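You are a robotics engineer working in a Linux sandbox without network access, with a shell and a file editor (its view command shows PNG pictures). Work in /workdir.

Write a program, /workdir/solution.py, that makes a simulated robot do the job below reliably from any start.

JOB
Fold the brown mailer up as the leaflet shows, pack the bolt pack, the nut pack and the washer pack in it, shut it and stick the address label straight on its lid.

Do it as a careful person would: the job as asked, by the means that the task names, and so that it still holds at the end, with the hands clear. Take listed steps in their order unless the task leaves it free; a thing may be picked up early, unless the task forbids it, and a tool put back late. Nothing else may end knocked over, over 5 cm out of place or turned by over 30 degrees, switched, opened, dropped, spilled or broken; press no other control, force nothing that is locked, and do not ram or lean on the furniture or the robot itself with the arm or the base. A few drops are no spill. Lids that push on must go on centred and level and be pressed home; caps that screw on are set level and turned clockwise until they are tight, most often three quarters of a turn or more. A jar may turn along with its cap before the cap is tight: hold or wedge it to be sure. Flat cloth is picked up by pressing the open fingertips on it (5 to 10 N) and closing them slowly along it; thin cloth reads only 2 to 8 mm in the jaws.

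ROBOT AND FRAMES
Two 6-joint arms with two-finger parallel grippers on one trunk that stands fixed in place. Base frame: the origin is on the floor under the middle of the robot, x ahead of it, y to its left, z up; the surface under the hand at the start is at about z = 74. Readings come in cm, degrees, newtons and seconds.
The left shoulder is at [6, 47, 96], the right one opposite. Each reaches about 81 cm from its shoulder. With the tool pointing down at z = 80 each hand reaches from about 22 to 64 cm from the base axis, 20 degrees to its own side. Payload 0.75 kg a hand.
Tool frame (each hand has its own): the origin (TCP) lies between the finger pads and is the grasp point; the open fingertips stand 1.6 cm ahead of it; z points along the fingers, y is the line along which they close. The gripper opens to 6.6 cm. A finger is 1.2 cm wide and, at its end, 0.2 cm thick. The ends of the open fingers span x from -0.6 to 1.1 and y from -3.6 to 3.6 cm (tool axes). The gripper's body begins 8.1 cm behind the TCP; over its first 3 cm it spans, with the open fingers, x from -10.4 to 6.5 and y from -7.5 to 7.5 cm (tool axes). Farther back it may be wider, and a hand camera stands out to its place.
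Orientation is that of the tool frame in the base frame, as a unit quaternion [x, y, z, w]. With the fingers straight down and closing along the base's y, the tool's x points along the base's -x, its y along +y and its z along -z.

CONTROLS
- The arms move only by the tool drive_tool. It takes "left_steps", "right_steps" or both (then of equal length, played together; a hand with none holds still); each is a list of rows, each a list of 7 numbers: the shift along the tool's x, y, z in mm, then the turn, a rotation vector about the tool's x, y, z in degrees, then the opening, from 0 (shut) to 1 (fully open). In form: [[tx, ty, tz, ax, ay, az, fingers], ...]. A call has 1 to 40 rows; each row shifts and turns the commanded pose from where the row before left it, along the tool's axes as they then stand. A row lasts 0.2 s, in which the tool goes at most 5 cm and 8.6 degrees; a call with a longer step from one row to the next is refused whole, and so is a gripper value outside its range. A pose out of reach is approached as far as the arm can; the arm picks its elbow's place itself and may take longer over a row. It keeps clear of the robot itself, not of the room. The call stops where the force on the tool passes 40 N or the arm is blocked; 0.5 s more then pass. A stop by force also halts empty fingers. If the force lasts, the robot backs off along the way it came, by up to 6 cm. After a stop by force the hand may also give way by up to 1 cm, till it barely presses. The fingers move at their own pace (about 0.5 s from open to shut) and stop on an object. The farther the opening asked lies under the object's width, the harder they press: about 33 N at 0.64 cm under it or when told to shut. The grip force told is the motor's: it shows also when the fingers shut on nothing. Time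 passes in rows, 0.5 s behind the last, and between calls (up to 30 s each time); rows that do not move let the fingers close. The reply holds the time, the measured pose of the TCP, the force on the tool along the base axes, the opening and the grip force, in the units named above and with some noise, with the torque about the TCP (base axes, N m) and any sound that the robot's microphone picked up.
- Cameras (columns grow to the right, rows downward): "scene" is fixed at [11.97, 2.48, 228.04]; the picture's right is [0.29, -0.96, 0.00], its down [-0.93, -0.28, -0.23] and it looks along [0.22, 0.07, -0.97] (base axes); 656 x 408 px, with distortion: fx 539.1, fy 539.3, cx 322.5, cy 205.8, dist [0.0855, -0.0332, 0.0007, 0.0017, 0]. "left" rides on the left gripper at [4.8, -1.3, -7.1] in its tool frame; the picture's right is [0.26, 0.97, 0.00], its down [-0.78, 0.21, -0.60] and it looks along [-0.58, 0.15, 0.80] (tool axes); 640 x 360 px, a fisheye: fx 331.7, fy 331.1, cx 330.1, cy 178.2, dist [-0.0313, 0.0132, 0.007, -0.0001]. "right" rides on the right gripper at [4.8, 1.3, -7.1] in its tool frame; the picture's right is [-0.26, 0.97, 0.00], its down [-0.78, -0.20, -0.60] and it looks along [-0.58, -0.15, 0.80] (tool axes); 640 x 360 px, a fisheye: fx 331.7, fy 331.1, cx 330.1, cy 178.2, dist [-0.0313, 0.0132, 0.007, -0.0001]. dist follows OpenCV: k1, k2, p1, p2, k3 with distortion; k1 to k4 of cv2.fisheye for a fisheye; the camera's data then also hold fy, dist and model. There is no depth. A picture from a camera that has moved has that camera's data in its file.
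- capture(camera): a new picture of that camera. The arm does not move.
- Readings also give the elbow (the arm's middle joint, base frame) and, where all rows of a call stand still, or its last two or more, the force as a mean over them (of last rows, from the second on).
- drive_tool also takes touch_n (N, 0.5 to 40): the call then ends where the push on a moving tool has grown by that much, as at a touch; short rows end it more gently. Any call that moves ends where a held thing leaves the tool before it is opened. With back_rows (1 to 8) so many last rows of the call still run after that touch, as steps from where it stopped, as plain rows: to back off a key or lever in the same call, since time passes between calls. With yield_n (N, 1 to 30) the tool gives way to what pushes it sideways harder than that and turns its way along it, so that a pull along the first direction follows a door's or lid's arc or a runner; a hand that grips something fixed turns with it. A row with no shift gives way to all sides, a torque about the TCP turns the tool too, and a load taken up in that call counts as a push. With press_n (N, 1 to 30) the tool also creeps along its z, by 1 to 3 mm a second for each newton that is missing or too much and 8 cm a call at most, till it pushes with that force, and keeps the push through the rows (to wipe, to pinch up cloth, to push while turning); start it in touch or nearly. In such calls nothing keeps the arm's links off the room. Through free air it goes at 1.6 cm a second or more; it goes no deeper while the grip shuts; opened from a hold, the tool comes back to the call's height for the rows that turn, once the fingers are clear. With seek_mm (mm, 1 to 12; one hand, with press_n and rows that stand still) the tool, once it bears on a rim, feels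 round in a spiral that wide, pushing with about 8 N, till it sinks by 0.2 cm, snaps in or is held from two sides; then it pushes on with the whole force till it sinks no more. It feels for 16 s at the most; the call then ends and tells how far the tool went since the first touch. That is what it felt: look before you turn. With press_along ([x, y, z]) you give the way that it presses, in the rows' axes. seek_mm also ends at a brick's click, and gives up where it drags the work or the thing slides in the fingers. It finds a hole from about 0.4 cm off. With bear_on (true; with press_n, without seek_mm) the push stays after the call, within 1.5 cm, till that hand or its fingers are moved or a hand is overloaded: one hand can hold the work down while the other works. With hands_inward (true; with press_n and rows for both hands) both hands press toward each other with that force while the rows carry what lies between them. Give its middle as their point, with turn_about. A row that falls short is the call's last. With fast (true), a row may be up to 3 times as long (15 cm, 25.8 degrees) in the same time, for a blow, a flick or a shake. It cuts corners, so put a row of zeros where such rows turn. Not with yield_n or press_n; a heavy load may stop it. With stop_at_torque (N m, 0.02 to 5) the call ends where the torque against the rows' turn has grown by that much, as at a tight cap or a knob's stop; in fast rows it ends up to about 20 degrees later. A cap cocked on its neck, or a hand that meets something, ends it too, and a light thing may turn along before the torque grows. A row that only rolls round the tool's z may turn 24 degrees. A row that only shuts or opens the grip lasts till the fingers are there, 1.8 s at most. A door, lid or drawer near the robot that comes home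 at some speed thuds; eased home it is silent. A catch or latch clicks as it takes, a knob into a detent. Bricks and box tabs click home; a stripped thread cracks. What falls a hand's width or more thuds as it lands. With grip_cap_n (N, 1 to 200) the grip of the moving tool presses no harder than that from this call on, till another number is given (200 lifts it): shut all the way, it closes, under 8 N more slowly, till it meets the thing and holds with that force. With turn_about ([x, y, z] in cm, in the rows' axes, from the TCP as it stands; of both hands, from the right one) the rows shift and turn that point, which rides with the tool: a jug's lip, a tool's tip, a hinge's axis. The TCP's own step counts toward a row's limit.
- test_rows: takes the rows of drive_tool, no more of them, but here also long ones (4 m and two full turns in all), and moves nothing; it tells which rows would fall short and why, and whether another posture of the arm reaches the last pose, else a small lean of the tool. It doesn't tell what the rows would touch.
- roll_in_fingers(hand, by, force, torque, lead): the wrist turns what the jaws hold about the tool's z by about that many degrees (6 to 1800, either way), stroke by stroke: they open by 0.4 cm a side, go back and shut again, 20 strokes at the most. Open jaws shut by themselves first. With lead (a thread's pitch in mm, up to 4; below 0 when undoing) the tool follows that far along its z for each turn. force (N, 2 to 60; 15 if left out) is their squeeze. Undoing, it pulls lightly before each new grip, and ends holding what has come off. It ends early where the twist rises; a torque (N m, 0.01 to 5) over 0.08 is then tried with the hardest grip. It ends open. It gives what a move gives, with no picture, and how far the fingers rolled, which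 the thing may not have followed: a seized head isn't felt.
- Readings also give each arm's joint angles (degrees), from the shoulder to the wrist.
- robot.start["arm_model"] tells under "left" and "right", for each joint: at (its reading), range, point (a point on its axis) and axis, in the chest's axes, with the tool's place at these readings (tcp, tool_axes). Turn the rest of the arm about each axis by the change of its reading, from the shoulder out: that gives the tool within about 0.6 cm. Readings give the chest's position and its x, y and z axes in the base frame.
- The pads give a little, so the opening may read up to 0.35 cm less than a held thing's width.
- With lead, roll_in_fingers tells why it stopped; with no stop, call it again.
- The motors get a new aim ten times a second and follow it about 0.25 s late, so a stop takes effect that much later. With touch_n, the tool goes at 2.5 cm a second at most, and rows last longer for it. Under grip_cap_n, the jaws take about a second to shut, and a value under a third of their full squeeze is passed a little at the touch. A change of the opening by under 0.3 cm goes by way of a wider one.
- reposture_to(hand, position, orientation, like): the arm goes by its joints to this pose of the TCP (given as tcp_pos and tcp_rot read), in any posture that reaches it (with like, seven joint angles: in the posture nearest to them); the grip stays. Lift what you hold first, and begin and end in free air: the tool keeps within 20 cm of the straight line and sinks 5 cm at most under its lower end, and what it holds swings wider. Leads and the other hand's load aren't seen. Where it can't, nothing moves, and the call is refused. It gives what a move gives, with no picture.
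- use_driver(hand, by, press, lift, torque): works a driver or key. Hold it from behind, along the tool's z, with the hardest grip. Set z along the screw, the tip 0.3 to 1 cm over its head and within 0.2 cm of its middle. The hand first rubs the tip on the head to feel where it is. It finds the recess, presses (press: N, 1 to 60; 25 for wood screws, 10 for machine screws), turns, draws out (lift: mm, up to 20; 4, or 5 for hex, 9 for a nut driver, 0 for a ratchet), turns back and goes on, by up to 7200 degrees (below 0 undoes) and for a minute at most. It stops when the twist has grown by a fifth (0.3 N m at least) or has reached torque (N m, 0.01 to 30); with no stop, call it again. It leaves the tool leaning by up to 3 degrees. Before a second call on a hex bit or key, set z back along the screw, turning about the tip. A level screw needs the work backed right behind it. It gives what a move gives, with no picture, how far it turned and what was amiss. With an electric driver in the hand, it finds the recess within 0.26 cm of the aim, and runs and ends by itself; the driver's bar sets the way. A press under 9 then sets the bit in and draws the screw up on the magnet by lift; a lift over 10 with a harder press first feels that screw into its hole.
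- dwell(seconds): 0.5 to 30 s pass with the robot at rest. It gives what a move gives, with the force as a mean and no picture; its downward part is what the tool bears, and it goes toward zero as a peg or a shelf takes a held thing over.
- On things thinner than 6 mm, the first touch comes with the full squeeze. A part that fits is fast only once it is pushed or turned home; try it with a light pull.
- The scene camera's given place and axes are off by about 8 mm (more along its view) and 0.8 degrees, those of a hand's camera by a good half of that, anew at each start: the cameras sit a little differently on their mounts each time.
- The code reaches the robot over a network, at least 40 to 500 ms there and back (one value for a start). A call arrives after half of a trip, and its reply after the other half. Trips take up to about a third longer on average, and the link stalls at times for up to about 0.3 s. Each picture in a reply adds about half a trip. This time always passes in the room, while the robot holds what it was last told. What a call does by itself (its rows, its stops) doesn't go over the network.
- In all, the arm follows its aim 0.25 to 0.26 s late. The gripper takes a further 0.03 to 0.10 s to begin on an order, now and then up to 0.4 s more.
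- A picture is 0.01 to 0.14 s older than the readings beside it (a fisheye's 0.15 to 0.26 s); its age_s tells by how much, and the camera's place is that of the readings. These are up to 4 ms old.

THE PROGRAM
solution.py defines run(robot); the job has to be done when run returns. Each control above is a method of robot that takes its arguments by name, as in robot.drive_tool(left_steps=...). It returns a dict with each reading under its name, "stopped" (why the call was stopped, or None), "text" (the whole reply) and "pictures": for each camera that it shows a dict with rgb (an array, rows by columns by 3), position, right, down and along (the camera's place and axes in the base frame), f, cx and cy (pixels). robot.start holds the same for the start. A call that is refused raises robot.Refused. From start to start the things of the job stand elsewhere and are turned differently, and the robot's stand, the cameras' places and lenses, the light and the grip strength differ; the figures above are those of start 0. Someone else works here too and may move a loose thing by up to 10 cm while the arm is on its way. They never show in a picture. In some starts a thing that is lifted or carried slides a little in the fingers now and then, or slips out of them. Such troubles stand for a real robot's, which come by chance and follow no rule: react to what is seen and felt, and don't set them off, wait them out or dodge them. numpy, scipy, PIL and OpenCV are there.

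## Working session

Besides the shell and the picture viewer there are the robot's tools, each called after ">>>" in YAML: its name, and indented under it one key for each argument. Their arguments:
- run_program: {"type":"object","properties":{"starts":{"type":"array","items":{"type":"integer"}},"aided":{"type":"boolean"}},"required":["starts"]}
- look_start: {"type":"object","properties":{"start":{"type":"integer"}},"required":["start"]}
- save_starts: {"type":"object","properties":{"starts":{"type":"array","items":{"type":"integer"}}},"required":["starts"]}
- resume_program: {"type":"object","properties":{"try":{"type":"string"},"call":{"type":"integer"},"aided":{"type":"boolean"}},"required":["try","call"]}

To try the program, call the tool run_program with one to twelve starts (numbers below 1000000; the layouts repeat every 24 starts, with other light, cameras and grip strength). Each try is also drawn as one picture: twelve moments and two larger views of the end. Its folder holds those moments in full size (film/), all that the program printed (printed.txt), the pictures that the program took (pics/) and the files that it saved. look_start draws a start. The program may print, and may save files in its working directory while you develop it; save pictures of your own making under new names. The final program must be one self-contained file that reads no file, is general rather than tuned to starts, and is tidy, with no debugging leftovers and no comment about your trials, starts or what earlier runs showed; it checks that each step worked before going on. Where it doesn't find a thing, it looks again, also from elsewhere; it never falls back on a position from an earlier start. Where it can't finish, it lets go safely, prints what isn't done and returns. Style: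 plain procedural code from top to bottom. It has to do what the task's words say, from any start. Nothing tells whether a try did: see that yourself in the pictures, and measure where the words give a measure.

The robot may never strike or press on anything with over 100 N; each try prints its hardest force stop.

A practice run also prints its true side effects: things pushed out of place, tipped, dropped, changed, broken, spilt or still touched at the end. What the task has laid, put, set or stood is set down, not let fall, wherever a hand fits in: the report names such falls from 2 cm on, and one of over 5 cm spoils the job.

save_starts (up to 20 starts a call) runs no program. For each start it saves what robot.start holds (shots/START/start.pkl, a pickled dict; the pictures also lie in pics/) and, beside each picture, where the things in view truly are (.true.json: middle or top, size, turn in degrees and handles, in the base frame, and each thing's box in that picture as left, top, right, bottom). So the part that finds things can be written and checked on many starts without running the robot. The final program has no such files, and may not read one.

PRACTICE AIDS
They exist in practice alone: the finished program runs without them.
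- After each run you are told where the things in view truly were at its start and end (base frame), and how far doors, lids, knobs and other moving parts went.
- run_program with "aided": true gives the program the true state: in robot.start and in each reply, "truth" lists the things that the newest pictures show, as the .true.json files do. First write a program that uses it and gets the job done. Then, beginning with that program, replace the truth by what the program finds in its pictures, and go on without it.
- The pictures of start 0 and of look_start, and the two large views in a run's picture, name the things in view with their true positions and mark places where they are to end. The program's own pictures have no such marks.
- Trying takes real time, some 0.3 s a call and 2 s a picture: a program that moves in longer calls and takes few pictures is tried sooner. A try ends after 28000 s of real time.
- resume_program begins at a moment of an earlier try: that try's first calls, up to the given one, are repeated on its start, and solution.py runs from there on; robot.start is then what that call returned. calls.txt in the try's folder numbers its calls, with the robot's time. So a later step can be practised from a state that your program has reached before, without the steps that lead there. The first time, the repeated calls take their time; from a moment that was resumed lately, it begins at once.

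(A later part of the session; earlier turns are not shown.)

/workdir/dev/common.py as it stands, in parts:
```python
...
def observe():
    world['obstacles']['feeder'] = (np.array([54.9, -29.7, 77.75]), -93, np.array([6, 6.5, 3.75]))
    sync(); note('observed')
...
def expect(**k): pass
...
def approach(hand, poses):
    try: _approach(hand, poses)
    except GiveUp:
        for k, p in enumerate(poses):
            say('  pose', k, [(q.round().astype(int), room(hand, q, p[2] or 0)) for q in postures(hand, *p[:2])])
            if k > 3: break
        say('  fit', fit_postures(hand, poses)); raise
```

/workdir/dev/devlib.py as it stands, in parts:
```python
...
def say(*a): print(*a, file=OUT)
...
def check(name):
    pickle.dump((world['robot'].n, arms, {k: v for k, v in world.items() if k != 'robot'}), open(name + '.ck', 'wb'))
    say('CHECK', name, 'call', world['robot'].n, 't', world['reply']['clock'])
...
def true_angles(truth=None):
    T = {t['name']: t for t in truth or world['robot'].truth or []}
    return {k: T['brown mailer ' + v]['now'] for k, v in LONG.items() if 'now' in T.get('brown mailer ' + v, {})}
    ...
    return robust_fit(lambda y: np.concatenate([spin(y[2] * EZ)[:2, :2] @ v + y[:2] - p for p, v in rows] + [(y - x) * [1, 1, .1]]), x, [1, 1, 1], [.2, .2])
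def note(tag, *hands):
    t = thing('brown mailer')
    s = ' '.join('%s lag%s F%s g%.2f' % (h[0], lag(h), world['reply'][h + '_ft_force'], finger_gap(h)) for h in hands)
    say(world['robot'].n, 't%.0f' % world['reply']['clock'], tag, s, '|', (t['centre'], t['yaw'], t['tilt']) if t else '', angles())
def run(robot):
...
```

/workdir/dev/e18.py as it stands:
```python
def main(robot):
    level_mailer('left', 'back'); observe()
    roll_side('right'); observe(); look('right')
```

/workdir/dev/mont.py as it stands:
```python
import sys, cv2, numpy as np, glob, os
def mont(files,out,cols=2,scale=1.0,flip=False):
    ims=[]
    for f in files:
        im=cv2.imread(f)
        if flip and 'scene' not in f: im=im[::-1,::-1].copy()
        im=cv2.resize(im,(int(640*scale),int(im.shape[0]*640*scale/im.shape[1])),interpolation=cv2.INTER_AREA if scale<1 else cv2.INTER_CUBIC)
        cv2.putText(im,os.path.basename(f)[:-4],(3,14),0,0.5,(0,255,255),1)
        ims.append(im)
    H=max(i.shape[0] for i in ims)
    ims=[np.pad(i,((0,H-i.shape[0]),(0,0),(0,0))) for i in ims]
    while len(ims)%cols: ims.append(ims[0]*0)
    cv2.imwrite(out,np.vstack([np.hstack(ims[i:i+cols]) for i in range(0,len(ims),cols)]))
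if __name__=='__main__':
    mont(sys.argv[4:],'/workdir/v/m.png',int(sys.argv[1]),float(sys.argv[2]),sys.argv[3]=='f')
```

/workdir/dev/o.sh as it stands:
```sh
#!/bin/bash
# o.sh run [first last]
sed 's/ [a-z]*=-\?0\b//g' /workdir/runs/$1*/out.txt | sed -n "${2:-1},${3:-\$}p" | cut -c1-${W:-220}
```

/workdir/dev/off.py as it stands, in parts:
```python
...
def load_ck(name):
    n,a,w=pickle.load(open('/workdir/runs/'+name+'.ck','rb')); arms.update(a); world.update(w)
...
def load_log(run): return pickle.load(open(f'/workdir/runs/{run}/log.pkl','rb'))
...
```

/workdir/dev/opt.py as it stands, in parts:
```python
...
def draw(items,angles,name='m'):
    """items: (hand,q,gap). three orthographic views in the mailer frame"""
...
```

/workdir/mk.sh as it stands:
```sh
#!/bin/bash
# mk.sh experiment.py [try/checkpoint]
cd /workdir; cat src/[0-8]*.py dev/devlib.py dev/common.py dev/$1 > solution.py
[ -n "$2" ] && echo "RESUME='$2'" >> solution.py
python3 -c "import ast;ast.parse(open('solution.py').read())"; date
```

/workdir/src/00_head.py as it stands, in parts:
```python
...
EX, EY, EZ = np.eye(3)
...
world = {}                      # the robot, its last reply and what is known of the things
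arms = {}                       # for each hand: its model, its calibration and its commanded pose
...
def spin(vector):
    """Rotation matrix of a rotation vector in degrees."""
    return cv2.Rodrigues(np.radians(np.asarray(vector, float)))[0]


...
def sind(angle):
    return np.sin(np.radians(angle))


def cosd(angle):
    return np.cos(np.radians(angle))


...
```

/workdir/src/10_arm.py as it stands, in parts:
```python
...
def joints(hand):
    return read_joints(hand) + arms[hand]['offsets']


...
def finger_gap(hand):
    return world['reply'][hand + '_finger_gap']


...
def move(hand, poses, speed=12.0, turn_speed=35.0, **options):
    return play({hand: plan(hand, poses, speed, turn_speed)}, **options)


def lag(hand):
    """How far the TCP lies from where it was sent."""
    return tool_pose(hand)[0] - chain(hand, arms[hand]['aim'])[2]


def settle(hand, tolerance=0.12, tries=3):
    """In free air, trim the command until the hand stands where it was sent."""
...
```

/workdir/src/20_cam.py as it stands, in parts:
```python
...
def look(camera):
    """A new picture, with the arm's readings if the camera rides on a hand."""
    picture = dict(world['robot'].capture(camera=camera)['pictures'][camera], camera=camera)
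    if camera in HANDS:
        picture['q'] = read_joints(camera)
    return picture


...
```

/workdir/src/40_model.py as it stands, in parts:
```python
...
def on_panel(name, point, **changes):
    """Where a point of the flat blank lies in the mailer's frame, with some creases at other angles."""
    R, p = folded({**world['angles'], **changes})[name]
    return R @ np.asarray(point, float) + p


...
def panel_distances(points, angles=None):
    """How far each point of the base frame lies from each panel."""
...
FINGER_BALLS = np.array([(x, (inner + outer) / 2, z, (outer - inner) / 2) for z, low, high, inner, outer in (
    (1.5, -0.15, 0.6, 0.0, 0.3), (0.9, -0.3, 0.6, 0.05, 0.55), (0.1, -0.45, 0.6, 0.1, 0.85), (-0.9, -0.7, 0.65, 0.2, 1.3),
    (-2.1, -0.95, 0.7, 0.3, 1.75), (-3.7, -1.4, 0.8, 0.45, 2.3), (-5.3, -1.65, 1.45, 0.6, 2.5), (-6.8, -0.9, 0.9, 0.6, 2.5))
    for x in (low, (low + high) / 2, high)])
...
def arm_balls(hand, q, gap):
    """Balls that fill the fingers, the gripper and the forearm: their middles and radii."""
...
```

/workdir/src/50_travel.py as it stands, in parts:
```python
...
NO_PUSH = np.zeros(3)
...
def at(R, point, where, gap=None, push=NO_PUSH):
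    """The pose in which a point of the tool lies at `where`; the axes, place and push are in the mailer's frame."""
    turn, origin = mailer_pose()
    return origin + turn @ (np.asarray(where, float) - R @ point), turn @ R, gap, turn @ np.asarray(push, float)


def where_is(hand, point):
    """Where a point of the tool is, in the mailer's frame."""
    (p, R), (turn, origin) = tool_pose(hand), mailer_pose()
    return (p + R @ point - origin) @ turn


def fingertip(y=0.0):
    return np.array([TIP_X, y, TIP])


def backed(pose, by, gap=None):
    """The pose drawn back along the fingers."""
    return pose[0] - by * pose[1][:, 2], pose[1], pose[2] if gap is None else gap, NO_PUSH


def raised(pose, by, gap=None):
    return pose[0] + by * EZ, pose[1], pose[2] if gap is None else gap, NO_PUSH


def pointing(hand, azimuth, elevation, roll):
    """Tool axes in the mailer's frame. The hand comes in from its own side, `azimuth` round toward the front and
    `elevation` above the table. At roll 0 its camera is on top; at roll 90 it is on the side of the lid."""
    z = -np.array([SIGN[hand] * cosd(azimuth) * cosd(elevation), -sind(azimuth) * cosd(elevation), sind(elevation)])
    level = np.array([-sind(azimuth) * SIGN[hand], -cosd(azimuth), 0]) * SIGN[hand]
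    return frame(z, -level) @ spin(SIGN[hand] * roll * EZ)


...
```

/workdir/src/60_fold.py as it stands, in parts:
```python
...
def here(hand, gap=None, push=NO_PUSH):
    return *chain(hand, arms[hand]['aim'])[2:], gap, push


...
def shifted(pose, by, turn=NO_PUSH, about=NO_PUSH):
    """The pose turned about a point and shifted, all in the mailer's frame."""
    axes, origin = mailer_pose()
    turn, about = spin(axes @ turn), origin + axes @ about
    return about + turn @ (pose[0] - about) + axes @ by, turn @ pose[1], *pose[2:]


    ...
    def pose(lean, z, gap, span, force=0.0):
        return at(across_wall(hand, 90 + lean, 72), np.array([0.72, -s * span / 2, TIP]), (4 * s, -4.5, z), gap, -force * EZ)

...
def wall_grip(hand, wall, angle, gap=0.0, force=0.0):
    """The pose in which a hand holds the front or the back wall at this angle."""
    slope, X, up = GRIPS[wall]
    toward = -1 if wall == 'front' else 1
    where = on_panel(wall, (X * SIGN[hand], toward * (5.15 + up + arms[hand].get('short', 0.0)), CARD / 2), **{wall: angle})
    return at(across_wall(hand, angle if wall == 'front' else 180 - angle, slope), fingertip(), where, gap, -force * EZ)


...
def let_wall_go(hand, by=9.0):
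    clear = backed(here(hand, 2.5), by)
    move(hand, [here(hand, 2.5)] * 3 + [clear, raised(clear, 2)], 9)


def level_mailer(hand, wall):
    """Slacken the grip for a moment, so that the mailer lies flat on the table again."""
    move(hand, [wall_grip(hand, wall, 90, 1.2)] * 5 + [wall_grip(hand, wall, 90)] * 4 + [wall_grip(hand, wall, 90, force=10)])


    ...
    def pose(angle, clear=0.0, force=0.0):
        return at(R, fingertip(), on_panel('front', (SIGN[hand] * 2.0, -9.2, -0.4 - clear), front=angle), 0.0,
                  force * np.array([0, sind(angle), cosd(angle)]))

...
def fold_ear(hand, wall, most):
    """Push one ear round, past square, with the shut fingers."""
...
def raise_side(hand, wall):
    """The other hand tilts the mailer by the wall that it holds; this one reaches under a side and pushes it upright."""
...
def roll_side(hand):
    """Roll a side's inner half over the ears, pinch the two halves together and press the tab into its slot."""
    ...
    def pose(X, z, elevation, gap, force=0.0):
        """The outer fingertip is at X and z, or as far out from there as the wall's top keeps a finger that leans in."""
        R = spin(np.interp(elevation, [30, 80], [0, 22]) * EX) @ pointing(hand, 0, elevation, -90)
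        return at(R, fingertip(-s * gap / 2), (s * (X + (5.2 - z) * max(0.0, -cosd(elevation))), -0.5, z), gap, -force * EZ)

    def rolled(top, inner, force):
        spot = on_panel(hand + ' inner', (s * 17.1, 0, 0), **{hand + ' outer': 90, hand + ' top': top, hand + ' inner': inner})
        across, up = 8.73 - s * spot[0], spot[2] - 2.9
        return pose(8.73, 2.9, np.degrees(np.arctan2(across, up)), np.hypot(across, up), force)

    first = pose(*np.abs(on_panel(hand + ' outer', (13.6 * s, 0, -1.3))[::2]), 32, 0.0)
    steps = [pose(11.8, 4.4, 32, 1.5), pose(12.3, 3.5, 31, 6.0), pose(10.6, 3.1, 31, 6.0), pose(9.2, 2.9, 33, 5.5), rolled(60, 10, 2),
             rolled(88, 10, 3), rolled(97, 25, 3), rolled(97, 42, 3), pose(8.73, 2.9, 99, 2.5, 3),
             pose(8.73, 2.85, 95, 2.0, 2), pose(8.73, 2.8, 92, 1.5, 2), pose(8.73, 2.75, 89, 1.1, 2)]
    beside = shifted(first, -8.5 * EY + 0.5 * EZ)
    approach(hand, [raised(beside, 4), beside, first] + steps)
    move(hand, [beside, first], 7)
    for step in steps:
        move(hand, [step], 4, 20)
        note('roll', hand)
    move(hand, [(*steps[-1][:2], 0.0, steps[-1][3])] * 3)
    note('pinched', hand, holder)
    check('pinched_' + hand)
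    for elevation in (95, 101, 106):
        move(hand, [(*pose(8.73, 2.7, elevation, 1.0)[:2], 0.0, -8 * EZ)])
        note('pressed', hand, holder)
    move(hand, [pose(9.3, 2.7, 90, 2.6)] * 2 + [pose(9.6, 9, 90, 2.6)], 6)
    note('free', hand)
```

View /workdir/runs/037_start20/film/07_241s.png

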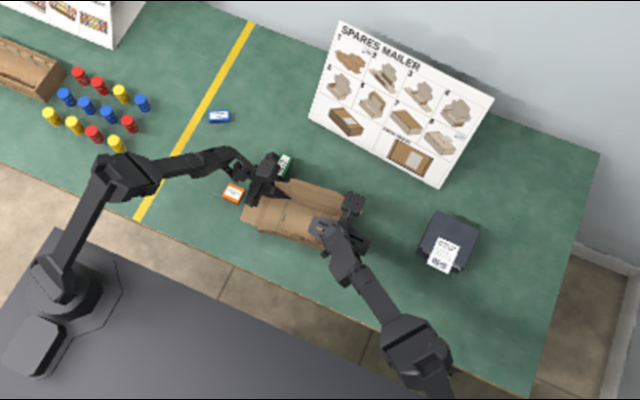

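```bash
cd /workdir; cat > dev/t2.py <<'E'
exec(open('/workdir/dev/opt.py').read())
load_ck('037_start20/pinched_right')
for l in load_log('037_start20'):
    if 112<=l['n']<124 and 'aim' in l and l['name']!='capture':
        r=l['r']; world['reply']=r
        q=joints('right'); world['angles'].update(true_angles(r['truth']))
        c,rad=arm_balls('right',q,finger_gap('right')); oc,orr=arm_balls('left',joints('left'),0.3)
        D=np.linalg.norm(c[:,None]-oc,axis=2)-orr-rad[:,None]; i,j=np.unravel_index(D.argmin(),D.shape)
        d=panel_distances(c)
        print(l['n'],'other %.1f'%D.min(),c[i].round(1),oc[j].round(1),{k:round(float((d[k]-rad).min()),1) for k in ('lid','right wing','flap','back','front')})
        if l['n']==116: draw([('right',q,2.7),('left',joints('left'),0.3)],world['angles'])
print(world['angles'])
E
python3 dev/t2.py
```

```text
112 other 14.2 [46.3 -1.7 81. ] [50.  11.7 77. ] {'lid': 3.0, 'right wing': 2.6, 'flap': 3.6, 'back': 4.4, 'front': 4.9}
113 other 13.3 [45.9 -1.1 79.2] [50.  11.7 77. ] {'lid': 3.6, 'right wing': 1.7, 'flap': 4.0, 'back': 4.6, 'front': 3.8}
114 other 13.2 [45.7 -1.2 78.7] [50.  11.7 77. ] {'lid': 1.0, 'right wing': 2.3, 'flap': 1.0, 'back': 4.8, 'front': 2.8}
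115 other 13.4 [46.5 -1.5 80.3] [50.  11.7 77. ] {'lid': 1.2, 'right wing': 2.1, 'flap': -0.2, 'back': 3.9, 'front': 3.4}
116 other 12.2 [45.5  2.9 87.5] [48.8 15.4 81. ] {'lid': 1.6, 'right wing': 2.0, 'flap': -1.3, 'back': 2.3, 'front': 4.4}
117 other 12.9 [44.1  2.7 87.9] [48.8 15.4 81. ] {'lid': 2.0, 'right wing': 2.5, 'flap': -0.8, 'back': 3.5, 'front': 4.1}
118 other 13.2 [43.5  2.4 87.9] [48.7 15.3 81. ] {'lid': 1.9, 'right wing': 2.5, 'flap': -0.5, 'back': 3.9, 'front': 3.6}
119 other 13.7 [43.   1.9 87.8] [48.7 15.2 80.9] {'lid': 1.7, 'right wing': 2.4, 'flap': 0.0, 'back': 4.3, 'front': 3.2}
120 other 13.7 [43.   1.9 87.8] [48.7 15.2 80.9] {'lid': 1.7, 'right wing': 2.4, 'flap': 0.0, 'back': 4.3, 'front': 3.2}
121 other 12.9 [44.   2.5 87.8] [48.7 15.2 80.9] {'lid': 1.8, 'right wing': 2.4, 'flap': -0.6, 'back': 3.7, 'front': 3.7}
122 other 12.1 [45.   3.2 87.9] [50.3 18.  90.9] {'lid': 2.1, 'right wing': 2.5, 'flap': -1.1, 'back': 3.0, 'front': 4.5}
123 other 11.5 [45.6  3.8 88.2] [50.4 18.2 91.1] {'lid': 2.2, 'right wing': 2.5, 'flap': -1.1, 'back': 2.6, 'front': 5.2}
{'front': 87.0, 'back': 90.8, 'lid': 1.3, 'flap': -0.0, 'left front ear': -10.7, 'left back ear': -3.2, 'left wing': -0.0, 'left outer': 3.1, 'left top': 4.9, 'left inner': 1.1, 'right front ear': 89.3, 'right back ear': 89.4, 'right wing': -1.3, 'right outer': 88.7, 'right top': 96.4, 'right inner': 63.4}
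```

```bash
cd /workdir; python3 - <<'E'
s=open('src/60_fold.py').read()
s=s.replace("np.interp(elevation, [30, 80], [0, 22])","np.interp(elevation, [30, 80], [0, 33])")
a=s.index("    def rolled(top, inner, force):"); 
s=s[:a]+'''    def rolled(top, inner, force):
        spot = on_panel(hand + ' inner', (s * 16.9, 0, 0), **{hand + ' outer': 90, hand + ' top': top, hand + ' inner': inner})
        across, up = 8.73 - s * spot[0], spot[2] - 2.8
        return pose(8.73, 2.8, np.degrees(np.arctan2(across, up * 1.1)), np.hypot(across, up), force)

    first = pose(*np.abs(on_panel(hand + ' outer', (13.6 * s, 0, -1.3))[::2]), 32, 0.0)
    steps = [pose(11.8, 4.4, 32, 1.5), pose(12.3, 3.5, 31, 6.0), pose(10.6, 3.1, 31, 6.0), pose(9.2, 2.9, 33, 5.5), rolled(60, 10, 2),
             rolled(88, 10, 3), rolled(97, 25, 3), rolled(97, 42, 3), pose(8.73, 2.8, 94, 2.4, 3),
             pose(8.73, 2.8, 90, 2.0, 2), pose(8.73, 2.8, 86, 1.5, 2), pose(8.73, 2.8, 84, 1.1, 2)]
    beside = shifted(first, -8.5 * EY + 0.5 * EZ)
    approach(hand, [raised(beside, 4), beside, first] + steps)
    move(hand, [beside, first], 7)
    for step in steps:
        move(hand, [step], 4, 20, grip_cap_n=12)
        note('roll', hand)
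    move(hand, [(*steps[-1][:2], 0.0, steps[-1][3])] * 3)
    note('pinched', hand, holder)
    check('pinched_' + hand)
    for z in (2.6, 2.2, 1.8):
        move(hand, [(*pose(8.73, z, 92, 1.0)[:2], 0.0, -12 * EZ)], grip_cap_n=6)
        note('pressed', hand, holder)
    move(hand, [pose(9.3, 2.7, 90, 2.6)] * 2 + [pose(9.6, 9, 90, 2.6)], 6, grip_cap_n=200)
    note('free', hand)
'''
open('src/60_fold.py','w').write(s)
s=open('dev/devlib.py').read()
s=s.replace("""    s = ' '.join('%s lag%s F%s g%.2f' % (h[0], lag(h), world['reply'][h + '_ft_force'], finger_gap(h)) for h in hands)
""","""    s = ' '.join('%s lag%s F%s g%.2f%s' % (h[0], lag(h).round(1), np.round(world['reply'][h + '_ft_force']).astype(int), finger_gap(h), near(h)) for h in hands)
""")
s=s.replace("def note(tag","""def near(h):
    if 'place' not in world: return ''
    c, r = arm_balls(h, joints(h), finger_gap(h)); n = 2 * len(FINGER_BALLS)
    d = min((float((v - r)[n:].min()), k) for k, v in panel_distances(c, {**world['angles'], **true_angles()}).items())
    return ' BODY %s %.1f' % d[::-1] if d[0] < 0.6 else ''
def note(tag""")
open('dev/devlib.py','w').write(s)
E
./mk.sh e18.py 033_start20/side
```

```text
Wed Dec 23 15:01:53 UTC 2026
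```

>>> resume_program:
  try: "033_start20"
  call: 103
  aided: true

```text
start 20: the program ran to its end; ended at 258 s after 26 calls; force stops 0; side effects: sp box back is still touched; sp box left back ear is still touched; picture: runs/038_start20/film.png
truly, at the start (base frame, cm): brown mailer middle [40.9, -0.7, 74.1], turned -88.0 degrees; bolt pack middle [57.6, 14.9, 75.0], turned 19.0 degrees; brown mailer inside top [41.3, -0.7, 74.3], turned -88.0 degrees; nut pack middle [45.2, 23.0, 74.9], turned 88.0 degrees; washer pack middle [64.6, 41.4, 74.9], turned 117.0 degrees; address label middle [50.4, -29.4, 81.5], turned -93.0 degrees; brown mailer right front ear middle [33.7, -11.4, 74.1], turned to -0.0 degrees (shut 90.0, open 0.0); brown mailer front wall middle [33.3, -0.9, 74.1], turned to 0.0 degrees (shut 90.0, open 0.0); brown mailer left front ear middle [33.1, 9.5, 74.1], turned to -0.0 degrees (shut 90.0, open 0.0); brown mailer right outer wall middle [41.2, -11.8, 74.1], turned to -0.0 degrees (shut 90.0, open 0.0); brown mailer left inner wall middle [40.4, 16.0, 74.1], turned to 0.0 degrees (shut 90.0, open 0.0); brown mailer left wall top middle [40.5, 13.2, 74.1], turned to -0.0 degrees (shut 90.0, open 0.0); brown mailer right wall top middle [41.3, -14.6, 74.1], turned to -0.0 degrees (shut 90.0, open 0.0); brown mailer left outer wall middle [40.6, 10.4, 74.1], turned to -0.0 degrees (shut 90.0, open 0.0); brown mailer right inner wall middle [41.3, -17.4, 74.1], turned to 0.0 degrees (shut 90.0, open 0.0); brown mailer right back ear middle [48.7, -11.0, 74.1], turned to 0.0 degrees (shut 90.0, open 0.0)
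truly, at the end (base frame, cm): brown mailer middle [45.2, 4.0, 74.2], turned -88.0 degrees; bolt pack middle [57.7, 18.6, 75.0], turned -1.0 degrees; brown mailer inside top [45.6, 4.0, 74.3], turned -88.0 degrees; nut pack middle [45.3, 27.1, 74.9], turned 90.0 degrees; washer pack middle [64.6, 41.4, 74.9], turned 117.0 degrees; address label middle [50.4, -29.4, 81.5], turned -93.0 degrees; brown mailer left back ear middle [50.0, 14.7, 76.5], turned to -0.8 degrees (shut 90.0, open 0.0); brown mailer right inner wall middle [45.6, -5.4, 80.2], turned to 36.3 degrees (shut 90.0, open 0.0); brown mailer right lid wing middle [50.5, -5.0, 84.3], turned to -1.3 degrees (shut 90.0, open 0.0); brown mailer left lid wing middle [49.8, 13.5, 84.2], turned to -0.2 degrees (shut 90.0, open 0.0); brown mailer left outer wall middle [44.8, 15.1, 74.2], turned to 0.7 degrees (shut 90.0, open 0.0); brown mailer right wall top middle [45.6, -7.5, 78.5], turned to 56.7 degrees (shut 90.0, open 0.0); brown mailer right front ear middle [42.4, -4.5, 76.8], turned to 85.1 degrees (shut 90.0, open 0.0); brown mailer left wall top middle [44.7, 18.0, 74.2], turned to 1.1 degrees (shut 90.0, open 0.0); brown mailer right outer wall middle [45.6, -6.1, 76.2], turned to 51.4 degrees (shut 90.0, open 0.0); brown mailer back wall middle [50.3, 4.2, 76.7], turned to 90.7 degrees (shut 90.0, open 0.0)
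truly, parts that move: brown mailer right front ear turns from 90 (shut) to 0 (open) degrees: -0 at the start, -0 to 90.1 on the way, 85.1 at the end; brown mailer front wall turns from 90 (shut) to 0 (open) degrees: 0 at the start, 0 to 86.1 on the way, 86.1 at the end; brown mailer left front ear turns from 90 (shut) to 0 (open) degrees: -0 at the start, -10.7 to -0 on the way, -10.7 at the end; brown mailer right outer wall turns from 90 (shut) to 0 (open) degrees: -0 at the start, -0 to 90.5 on the way, 51.4 at the end; brown mailer left inner wall turns from 90 (shut) to 0 (open) degrees: 0 at the start, 0 to 1.1 on the way, 1.1 at the end; brown mailer left wall top turns from 90 (shut) to 0 (open) degrees: -0 at the start, -0 to 1.3 on the way, 1.1 at the end; brown mailer right wall top turns from 90 (shut) to 0 (open) degrees: -0 at the start, -0 to 98.8 on the way, 56.7 at the end; brown mailer left outer wall turns from 90 (shut) to 0 (open) degrees: -0 at the start, -0 to 2.6 on the way, 0.7 at the end
```

```bash
cd /workdir; dev/o.sh 038 | sed 's/ l[a-z]*=-\?[0-9]*//g'
```

```text
104 t222 observed  | ([45.2, 4.1, 74.2], -88.0, 0) bw=91
108 t230 roll r lag[ 0.2 -0.1 -0.2] F[ 6  1 -6] g1.46 | ([45.2, 4.1, 74.2], -88.0, 0) rfe=86 rbe=89 rlw=-1 row=68 rwt=1
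109 t231 roll r lag[ 0.2 -0.4 -0.3] F[ 1 -1 -7] g5.94 | ([45.2, 4.1, 74.2], -88.0, 0) rfe=88 rbe=89 rlw=-1 row=82 rwt=3 riw=2
110 t233 roll r lag[ 0.3 -0.4  0.2] F[-7 -7  4] g5.94 | ([45.2, 4.1, 74.2], -88.0, 0) rfe=90 rbe=90 rlw=-1 row=90 rwt=7 riw=5
111 t234 roll r lag[ 0.4 -0.5  0.3] F[-8 -8  5] g5.54 | ([45.2, 4.1, 74.2], -88.0, 0) rfe=90 rbe=90 rlw=-1 row=90 rwt=23 riw=13
112 t235 roll r lag[ 0.6 -0.4  0.3] F[ 4  1 -2] g4.91 | ([45.2, 4.1, 74.1], -88.0, 0) rfe=90 rbe=90 rlw=-1 row=90 rwt=43 riw=12
113 t237 roll r lag[ 0.3 -0.2 -0. ] F[ 4  3 -2] g4.08 | ([45.2, 4.1, 74.1], -88.0, 0) rfe=89 rbe=89 rlw=-1 row=88 rwt=92 riw=9
114 t239 roll r lag[0.  0.1 0.1] F[-6 -7  6] g3.29 | ([45.2, 4.1, 74.1], -88.0, 0) rfe=89 rbe=90 rlw=-1 row=90 rwt=99 riw=25
115 t240 roll r lag[-0.   0.1  0.1] F[-4 -6  6] g2.70 | ([45.2, 4.1, 74.1], -88.0, 0) rfe=90 rbe=90 rlw=-1 row=90 rwt=99 riw=42
116 t242 roll r lag[-0.1  0.1 -0.2] F[1 1 3] g2.46 | ([45.2, 4.1, 74.1], -88.0, 0) bw=91 rfe=89 rbe=89 row=89 rwt=98 riw=56
   >> 117 ['stopped in row 1 (right hand): the held thing left the tool; the commanded pose is now the measured one']
   >> 119 ['stopped (right hand): the held thing left the tool; the commanded pose is now the measured one']
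121 t248 roll r lag[-0.2 -0.  -0.1] F[3 6 0] g2.05 | ([45.3, 4.1, 74.2], -88.0, 0) bw=91 rfe=89 rbe=89 row=89 rwt=98 riw=60
122 t249 roll r lag[-0.2  0.2 -0.2] F[ 6 10  0] g1.86 | ([45.3, 4.1, 74.1], -88.0, 0) rfe=89 rbe=89 rlw=-1 row=89 rwt=97 riw=63
123 t250 roll r lag[-0.3  0.4 -0.1] F[ 6 10 -1] g1.81 | ([45.2, 4.1, 74.1], -88.0, 0) rfe=89 rbe=89 rlw=-1 row=89 rwt=96 riw=64
124 t251 pinched r lag[-0.3  0.4 -0.1] F[ 6 11  0] g1.81 l lag[-0.1 -0.1 -0.1] F[-1  0 10] g0.22 BODY left wing 0.6 | ([45.2, 4.1, 74.1], -88.0, 0) rfe=89 rbe=89 rlw=-1 row=89 rwt=96 riw=64
CHECK pinched_right call 124 t 251.2
125 t253 pressed r lag[-0.3  0.5 -0.2] F[-3 -4 15] g2.00 l lag[-0.1 -0.2 -0.1] F[-1 -1 10] g0.22 BODY left wing 0.5 | ([45.2, 4.1, 74.1], -88.0, 0) bw=91 rfe=89 rbe=89 row=89 rwt=96 riw=65
126 t254 pressed r lag[-0.2  0.6 -0. ] F[-1  0 13] g2.11 l lag[-0.1 -0.2 -0.1] F[-1  0 11] g0.22 BODY left wing 0.5 | ([45.2, 4.1, 74.1], -88.0, 0) bw=91 rfe=89 rbe=89 row=89 rwt=96 riw=65
127 t255 pressed r lag[-0.2  0.6  0.2] F[-3 -3 16] g2.16 l lag[-0.1 -0.2 -0.1] F[-1 -1 10] g0.22 BODY left wing 0.5 | ([45.2, 4.1, 74.1], -88.0, 0) bw=91 rfe=89 rbe=89 row=89 rwt=96 riw=65
128 t258 free r lag[ 0.  -0.1 -0.2] F[-1  1 -5] g2.65 | ([45.2, 4.0, 74.2], -88.0, 0) bw=91 rfe=85 rlw=-1 row=51 rwt=57 riw=36
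128 t258 observed  | ([45.2, 4.0, 74.2], -88.0, 0) bw=91 rfe=85 rlw=-1 row=51 rwt=57 riw=36
```

```bash
cd /workdir; cat > dev/e19.py <<'E'
def fine(tag):
    A = true_angles(); o, t, i = (A.get('right ' + k, np.nan) for k in ('outer', 'top', 'inner'))
    say('    ', tag, o, t, i, 'tab X %.2f z %.2f' % (8.58 + 5 * cosd(o) + .68 * cosd(o + t) + 5.06 * cosd(o + t + i), .15 + 5 * sind(o) + .68 * sind(o + t) + 5.06 * sind(o + t + i)),
        'grip', world['reply']['right_gripper_force'], 'tips', where_is('right', fingertip(-finger_gap('right') / 2)), where_is('right', fingertip(finger_gap('right') / 2)))
def main(robot):
    hand, s = 'right', 1
    def pose(X, z, elevation, gap, force=0.0):
        R = spin(33 * EX) @ pointing(hand, 0, elevation, -90)
        return at(R, fingertip(-s * gap / 2), (s * (X + (5.2 - z) * max(0.0, -cosd(elevation))), -0.5, z), gap, -force * EZ)
    look('right'); look('left'); fine('start')
    move(hand, [pose(8.9, 2.8, 90, 2.6), pose(8.9, 1.3, 90, 3.2)], 3, grip_cap_n=200); note('low', hand); fine('low')
    for g in (2.6, 2.2, 1.8, 1.4, 1.0):
        move(hand, [pose(8.73, 1.3, 90 - 2 * (2.6 - g), g)] * 2, 3); note('close', hand); fine(g)
    look('right')
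    move(hand, [here(hand, 0.0)] * 3); note('shut', hand); fine('shut'); check('low')
E
./mk.sh e19.py 038_start20/pinched_right
```

```text
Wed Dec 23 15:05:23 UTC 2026
```

>>> resume_program:
  try: "038_start20"
  call: 124
  aided: true

```text
start 20: the program ran to its end; ended at 261 s after 10 calls; force stops 0; side effects: sp box back is still touched; sp box left back ear is still touched; sp box right side is still touched; sp box right inner is still touched; picture: runs/039_start20/film.png
truly, at the start (base frame, cm): brown mailer middle [40.9, -0.7, 74.1], turned -88.0 degrees; bolt pack middle [57.6, 14.9, 75.0], turned 19.0 degrees; brown mailer inside top [41.3, -0.7, 74.3], turned -88.0 degrees; nut pack middle [45.2, 23.0, 74.9], turned 88.0 degrees; washer pack middle [64.6, 41.4, 74.9], turned 117.0 degrees; address label middle [50.4, -29.4, 81.5], turned -93.0 degrees; brown mailer right front ear middle [33.7, -11.4, 74.1], turned to -0.0 degrees (shut 90.0, open 0.0); brown mailer front wall middle [33.3, -0.9, 74.1], turned to 0.0 degrees (shut 90.0, open 0.0); brown mailer left front ear middle [33.1, 9.5, 74.1], turned to -0.0 degrees (shut 90.0, open 0.0); brown mailer right outer wall middle [41.2, -11.8, 74.1], turned to -0.0 degrees (shut 90.0, open 0.0); brown mailer left inner wall middle [40.4, 16.0, 74.1], turned to 0.0 degrees (shut 90.0, open 0.0); brown mailer left wall top middle [40.5, 13.2, 74.1], turned to -0.0 degrees (shut 90.0, open 0.0); brown mailer right wall top middle [41.3, -14.6, 74.1], turned to -0.0 degrees (shut 90.0, open 0.0); brown mailer left outer wall middle [40.6, 10.4, 74.1], turned to -0.0 degrees (shut 90.0, open 0.0); brown mailer right inner wall middle [41.3, -17.4, 74.1], turned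 to 0.0 degrees (shut 90.0, open 0.0); brown mailer right back ear middle [48.7, -11.0, 74.1], turned to 0.0 degrees (shut 90.0, open 0.0)
truly, at the end (base frame, cm): brown mailer middle [45.3, 4.2, 74.2], turned -88.0 degrees; bolt pack middle [57.7, 18.6, 75.0], turned -1.0 degrees; brown mailer inside top [45.7, 4.2, 74.3], turned -88.0 degrees; nut pack middle [45.3, 27.1, 74.9], turned 90.0 degrees; washer pack middle [64.6, 41.4, 74.9], turned 117.0 degrees; address label middle [50.4, -29.4, 81.5], turned -93.0 degrees; brown mailer right inner wall middle [45.6, -3.8, 76.9], turned to 109.0 degrees (shut 90.0, open 0.0); brown mailer right outer wall middle [45.7, -4.4, 76.7], turned to 89.9 degrees (shut 90.0, open 0.0); brown mailer right front ear middle [42.5, -4.2, 76.7], turned to 89.5 degrees (shut 90.0, open 0.0); brown mailer left back ear middle [50.1, 14.8, 76.5], turned to -0.5 degrees (shut 90.0, open 0.0); brown mailer right wall top middle [45.6, -4.1, 79.3], turned to 71.2 degrees (shut 90.0, open 0.0); brown mailer left lid wing middle [49.9, 13.6, 84.2], turned to -0.2 degrees (shut 90.0, open 0.0); brown mailer left outer wall middle [44.9, 15.3, 74.2], turned to 0.7 degrees (shut 90.0, open 0.0); brown mailer left wall top middle [44.8, 18.1, 74.2], turned to 1.1 degrees (shut 90.0, open 0.0); brown mailer back wall middle [50.5, 4.4, 76.7], turned to 90.8 degrees (shut 90.0, open 0.0); brown mailer right lid wing middle [50.6, -4.9, 84.2], turned to -1.3 degrees (shut 90.0, open 0.0)
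truly, parts that move: brown mailer right front ear turns from 90 (shut) to 0 (open) degrees: -0 at the start, -0 to 90.1 on the way, 89.5 at the end; brown mailer front wall turns from 90 (shut) to 0 (open) degrees: 0 at the start, 0 to 86.1 on the way, 86.1 at the end; brown mailer left front ear turns from 90 (shut) to 0 (open) degrees: -0 at the start, -10.7 to -0 on the way, -10.7 at the end; brown mailer right outer wall turns from 90 (shut) to 0 (open) degrees: -0 at the start, -0 to 90.5 on the way, 89.9 at the end; brown mailer left inner wall turns from 90 (shut) to 0 (open) degrees: 0 at the start, 0 to 1.1 on the way, 1.1 at the end; brown mailer left wall top turns from 90 (shut) to 0 (open) degrees: -0 at the start, -0 to 1.3 on the way, 1.1 at the end; brown mailer right wall top turns from 90 (shut) to 0 (open) degrees: -0 at the start, -0 to 98.8 on the way, 71.2 at the end; brown mailer left outer wall turns from 90 (shut) to 0 (open) degrees: -0 at the start, -0 to 2.6 on the way, 0.7 at the end
```

```bash
cd /workdir; dev/o.sh 039 | sed 's/ l[a-z]*=-\?[0-9]*//g'; ls runs/039*/pics; python3 dev/mont.py 2 1 m runs/039*/pics/*.png
```

```text
     start 88.8 95.5 64.5 tab X 6.18 z 0.38 grip 11.7 tips [ 8.65 -0.73  2.64] [ 6.85 -0.84  2.82]
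127 t254 low r lag[0.2 0.1 0.5] F[ -5 -10   4] g3.21 | ([45.3, 4.0, 74.1], -88.0, 0) fw=86 bw=91 rfe=89 row=89 rwt=95 riw=54
     low 89.2 94.6 53.6 tab X 5.25 z 0.84 grip 1.2 tips [ 8.78 -0.29  1.85] [ 5.57 -0.29  1.85]
128 t255 close r lag[0.1 0.  0.3] F[ 8 12 -5] g2.59 | ([45.4, 4.2, 74.2], -88.0, 0) fw=86 bw=91 rfe=89 row=89 rwt=98 riw=60
     2.6 88.7 97.6 60.0 tab X 5.98 z 0.44 grip 0.6 tips [ 8.72 -0.39  1.64] [ 6.13 -0.4   1.65]
129 t256 close r lag[0.1 0.2 0.3] F[ 6 10  0] g2.32 | ([45.3, 4.2, 74.1], -88.0, 0) fw=86 bw=91 rfe=89 row=89 rwt=97 riw=62
     2.2 88.8 97.4 61.9 tab X 6.12 z 0.38 grip 3.6 tips [ 8.6  -0.41  1.61] [ 6.28 -0.44  1.65]
130 t257 close r lag[0.1 0.2 0.3] F[ 6 11  0] g1.92 | ([45.3, 4.2, 74.1], -88.0, 0) fw=86 bw=91 rfe=89 row=89 rwt=85 riw=80
     1.8 88.6 85.1 79.9 tab X 6.60 z 0.37 grip 7.1 tips [ 8.59 -0.42  1.6 ] [ 6.67 -0.45  1.65]
131 t259 close r lag[0.1 0.2 0.3] F[2 5 0] g1.51 | ([45.3, 4.2, 74.1], -88.0, 0) fw=86 bw=91 rfe=89 row=89 rwt=75 riw=95
     1.4 89.0 75.4 95.4 tab X 7.12 z 0.35 grip 5.5 tips [ 8.59 -0.42  1.64] [ 7.08 -0.46  1.71]
132 t260 close r lag[0.1 0.2 0.3] F[6 9 0] g1.13 | ([45.3, 4.2, 74.1], -88.0, 0) fw=86 bw=91 rfe=89 row=90 rwt=71 riw=106
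     1.0 89.6 70.6 105.7 tab X 7.61 z 0.33 grip 5.9 tips [ 8.55 -0.4   1.6 ] [ 7.42 -0.44  1.66]
134 t261 shut r lag[0.1 0.1 0.3] F[5 8 0] g0.86 | ([45.3, 4.2, 74.2], -88.0, 0) bw=91 rfe=90 rlw=-1 row=90 rwt=71 riw=109
     shut 89.9 71.2 109.0 tab X 7.95 z 0.31 grip 24.7 tips [ 8.51 -0.41  1.64] [ 7.65 -0.44  1.68]
CHECK low call 134 t 261.1
166_right.json
166_right.png
167_left.json
167_left.png
175_right.json
175_right.png
```

View /workdir/v/m.png

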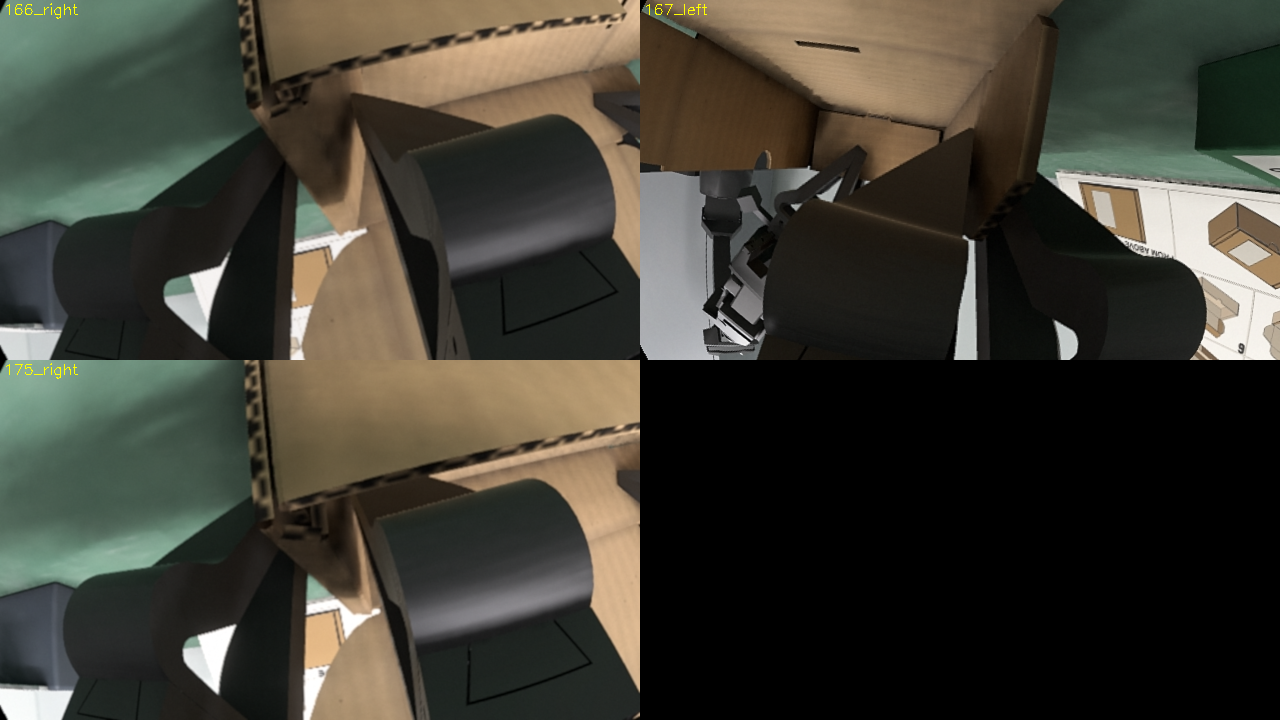

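```bash
cd /workdir; python3 - <<'E'
s=open('dev/e19.py').read()
s=s[:s.index("    look('right'); look('left')")]+'''    for z, f in ((1.3, 5), (1.1, 10), (0.8, 14), (0.6, 18)):
        move(hand, [(*pose(8.73, z, 90, 1.0)[:2], 0.0, -f * EZ)] * 2, grip_cap_n=6); note('down', hand); fine(z)
    check('down')
    move(hand, [pose(9.2, 1.5, 90, 2.2)] * 2 + [pose(9.3, 9, 90, 2.2)], 6, grip_cap_n=200); note('free', hand); fine('free'); look('right')
'''
open('dev/e20.py','w').write(s)
E
./mk.sh e20.py 039_start20/low
```

```text
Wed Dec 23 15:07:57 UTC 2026
```

>>> resume_program:
  try: "039_start20"
  call: 134
  aided: true

```text
start 20: the program ran to its end; ended at 269 s after 6 calls; force stops 0; side effects: sp box back is still touched; sp box left back ear is still touched; picture: runs/040_start20/film.png
truly, at the start (base frame, cm): brown mailer middle [40.9, -0.7, 74.1], turned -88.0 degrees; bolt pack middle [57.6, 14.9, 75.0], turned 19.0 degrees; brown mailer inside top [41.3, -0.7, 74.3], turned -88.0 degrees; nut pack middle [45.2, 23.0, 74.9], turned 88.0 degrees; washer pack middle [64.6, 41.4, 74.9], turned 117.0 degrees; address label middle [50.4, -29.4, 81.5], turned -93.0 degrees; brown mailer right front ear middle [33.7, -11.4, 74.1], turned to -0.0 degrees (shut 90.0, open 0.0); brown mailer front wall middle [33.3, -0.9, 74.1], turned to 0.0 degrees (shut 90.0, open 0.0); brown mailer left front ear middle [33.1, 9.5, 74.1], turned to -0.0 degrees (shut 90.0, open 0.0); brown mailer right outer wall middle [41.2, -11.8, 74.1], turned to -0.0 degrees (shut 90.0, open 0.0); brown mailer left inner wall middle [40.4, 16.0, 74.1], turned to 0.0 degrees (shut 90.0, open 0.0); brown mailer left wall top middle [40.5, 13.2, 74.1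], turned to -0.0 degrees (shut 90.0, open 0.0); brown mailer right wall top middle [41.3, -14.6, 74.1], turned to -0.0 degrees (shut 90.0, open 0.0); brown mailer left outer wall middle [40.6, 10.4, 74.1], turned to -0.0 degrees (shut 90.0, open 0.0); brown mailer right inner wall middle [41.3, -17.4, 74.1], turned to 0.0 degrees (shut 90.0, open 0.0); brown mailer right back ear middle [48.7, -11.0, 74.1], turned to 0.0 degrees (shut 90.0, open 0.0)
truly, at the end (base frame, cm): brown mailer middle [45.3, 4.2, 74.2], turned -88.0 degrees; bolt pack middle [57.7, 18.6, 75.0], turned -1.0 degrees; brown mailer inside top [45.7, 4.2, 74.3], turned -88.0 degrees; nut pack middle [45.3, 27.1, 74.9], turned 90.0 degrees; washer pack middle [64.6, 41.4, 74.9], turned 117.0 degrees; address label middle [50.4, -29.4, 81.5], turned -93.0 degrees; brown mailer left back ear middle [50.1, 14.8, 76.5], turned to -0.3 degrees (shut 90.0, open 0.0); brown mailer right wall top middle [45.6, -4.1, 79.2], turned to 81.9 degrees (shut 90.0, open 0.0); brown mailer right lid wing middle [50.6, -4.9, 84.2], turned to -1.2 degrees (shut 90.0, open 0.0); brown mailer left outer wall middle [45.0, 15.3, 74.2], turned to 0.7 degrees (shut 90.0, open 0.0); brown mailer left lid wing middle [49.9, 13.6, 84.2], turned to -0.2 degrees (shut 90.0, open 0.0); brown mailer right inner wall middle [45.6, -3.7, 76.8], turned to 97.1 degrees (shut 90.0, open 0.0); brown mailer right outer wall middle [45.6, -4.4, 76.7], turned to 89.5 degrees (shut 90.0, open 0.0); brown mailer right front ear middle [42.4, -4.1, 76.7], turned to 89.4 degrees (shut 90.0, open 0.0); brown mailer left wall top middle [44.9, 18.1, 74.2], turned to 1.1 degrees (shut 90.0, open 0.0); brown mailer back wall middle [50.4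, 4.4, 76.7], turned to 90.8 degrees (shut 90.0, open 0.0)
truly, parts that move: brown mailer right front ear turns from 90 (shut) to 0 (open) degrees: -0 at the start, -0 to 89.5 on the way, 89.4 at the end; brown mailer front wall turns from 90 (shut) to 0 (open) degrees: 0 at the start, 0 to 86.3 on the way, 86.3 at the end; brown mailer left front ear turns from 90 (shut) to 0 (open) degrees: -0 at the start, -0 to -0 on the way, -0 at the end; brown mailer right outer wall turns from 90 (shut) to 0 (open) degrees: -0 at the start, -0 to 89.9 on the way, 89.5 at the end; brown mailer left inner wall turns from 90 (shut) to 0 (open) degrees: 0 at the start, 0 to 0 on the way, 0 at the end; brown mailer left wall top turns from 90 (shut) to 0 (open) degrees: -0 at the start, -0 to 1.1 on the way, 1.1 at the end; brown mailer right wall top turns from 90 (shut) to 0 (open) degrees: -0 at the start, -0 to 97.6 on the way, 81.9 at the end; brown mailer left outer wall turns from 90 (shut) to 0 (open) degrees: -0 at the start, -0 to 0.7 on the way, 0.7 at the end
```

```bash
cd /workdir; dev/o.sh 040 | sed 's/ l[a-z]*=-\?[0-9]*//g'
```

```text
   >> 135 ['heard: click']
135 t262 down r lag[0.  0.1 0.2] F[-6 -9  8] g0.92 | ([45.3, 4.2, 74.1], -88.0, 0) fw=86 bw=91 rfe=89 row=90 rwt=81 riw=100
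     1.3 89.7 80.9 99.5 tab X 7.94 z 0.20 grip 6.6 tips [ 8.56 -0.46  1.5 ] [ 7.64 -0.47  1.5 ]
136 t264 down r lag[0.  0.1 0.2] F[-5 -9 15] g0.89 | ([45.3, 4.2, 74.1], -88.0, 0) fw=86 bw=91 rfe=89 row=90 rwt=81 riw=99
     1.1 89.6 81.4 99.0 tab X 7.94 z 0.20 grip 6.1 tips [ 8.56 -0.47  1.26] [ 7.67 -0.46  1.27]
137 t264 down r lag[0.  0.1 0.4] F[-6 -9 22] g0.89 | ([45.3, 4.2, 74.1], -88.0, 0) fw=86 bw=91 rfe=89 row=90 rwt=81 riw=99
     0.8 89.6 81.4 99.0 tab X 7.94 z 0.20 grip 6.1 tips [ 8.56 -0.46  1.22] [ 7.67 -0.45  1.23]
138 t265 down r lag[0.1 0.1 0.6] F[-2 -1 28] g0.89 | ([45.3, 4.2, 74.1], -88.0, 0) fw=86 bw=91 rfe=89 row=90 rwt=82 riw=99
     0.6 89.6 81.5 99.0 tab X 7.95 z 0.20 grip 6.0 tips [ 8.56 -0.41  1.2 ] [ 7.68 -0.39  1.21]
CHECK down call 138 t 265.4
139 t269 free r lag[-0.1 -0.1 -0.1] F[ 1  0 -6] g2.16 | ([45.3, 4.2, 74.2], -88.0, 0) bw=91 rfe=89 rlw=-1 row=90 rwt=82 riw=97
     free 89.5 81.9 97.1 tab X 7.82 z 0.19 grip 0.1 tips [ 9.35 -0.59  8.94] [ 7.19 -0.6   8.93]
```

```bash
cd /workdir; python3 - <<'E'
s=open('src/60_fold.py').read()
a=s.index("    first = pose(*np.abs(on_panel(hand + ' outer'"); 
s=s[:a]+'''    first = pose(*np.abs(on_panel(hand + ' outer', (13.6 * s, 0, -1.3))[::2]), 32, 0.0)
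    over = [pose(11.8, 4.4, 32, 1.5), pose(12.3, 3.5, 31, 6.0), pose(10.6, 3.1, 31, 6.0), pose(9.2, 2.9, 33, 5.5), rolled(60, 10, 2),
            rolled(88, 10, 3), rolled(97, 25, 3), rolled(97, 42, 2)]
    low = [pose(8.85, 2.3, 92, 3.1), pose(8.85, 1.3, 90, 3.3)]
    closing = [pose(8.73, 1.3, 90 - 2 * (2.8 - gap), gap) for gap in np.arange(2.8, 0.5, -0.3)]
    beside = shifted(first, -8.5 * EY + 0.5 * EZ)
    approach(hand, [raised(beside, 4), beside, first] + over + low)
    move(hand, [beside, first], 7)
    move(hand, over, 4, 20)
    note('rolled', hand)
    move(hand, low, 3, 20)
    note('low', hand)
    move(hand, closing + [(*closing[-1][:2], 0.0, NO_PUSH)] * 2, 3)
    note('pinched', hand, holder)
    check('pinched_' + hand)
    move(hand, [(*pose(8.73, 1.0, 90, 1.0)[:2], 0.0, -10 * EZ)] * 3, 3, grip_cap_n=6)
    note('pressed', hand, holder)
    move(hand, [pose(9.2, 1.5, 90, 2.2)] * 2 + [pose(9.3, 9, 90, 2.2)], 6, grip_cap_n=200)
    note('free', hand)


def grip_upright_wall(hand):
    """Take the standing front wall from above."""
    arms[hand]['short'] = 0.0
    grip = wall_grip(hand, 'front', 89, 3.5)
    approach(hand, [raised(backed(grip, 3), 5), grip])
    move(hand, [raised(backed(grip, 1.5), 2.5), grip], 7)
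    settle(hand, 0.2)
    move(hand, [here(hand, 0.0)] * 3 + [wall_grip(hand, 'front', 89, force=10)])
    note('holding', hand)
'''
open('src/60_fold.py','w').write(s)
open('dev/e21.py','w').write('''def main(robot):
    move('right', [raised(here('right', 2.2), 0)] * 2 + [raised(here('right', 2.2), 8)], 6, grip_cap_n=200)
    observe(); grip_upright_wall('right'); let_wall_go('left'); observe(); check('swapped')
    fold_ear('left', 'back', 145); expect(**{'left back ear': 85}); observe()
    fold_ear('left', 'front', 142); expect(**{'left front ear': 85}); observe(); check('ears')
    raise_side('left', 'front'); expect(**{'left outer': 50}); level_mailer('right', 'front'); observe(); check('side')
    roll_side('left'); observe(); check('tray'); look('left')
''')
E
./mk.sh e21.py 040_start20/down
```

```text
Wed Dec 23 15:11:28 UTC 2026
```

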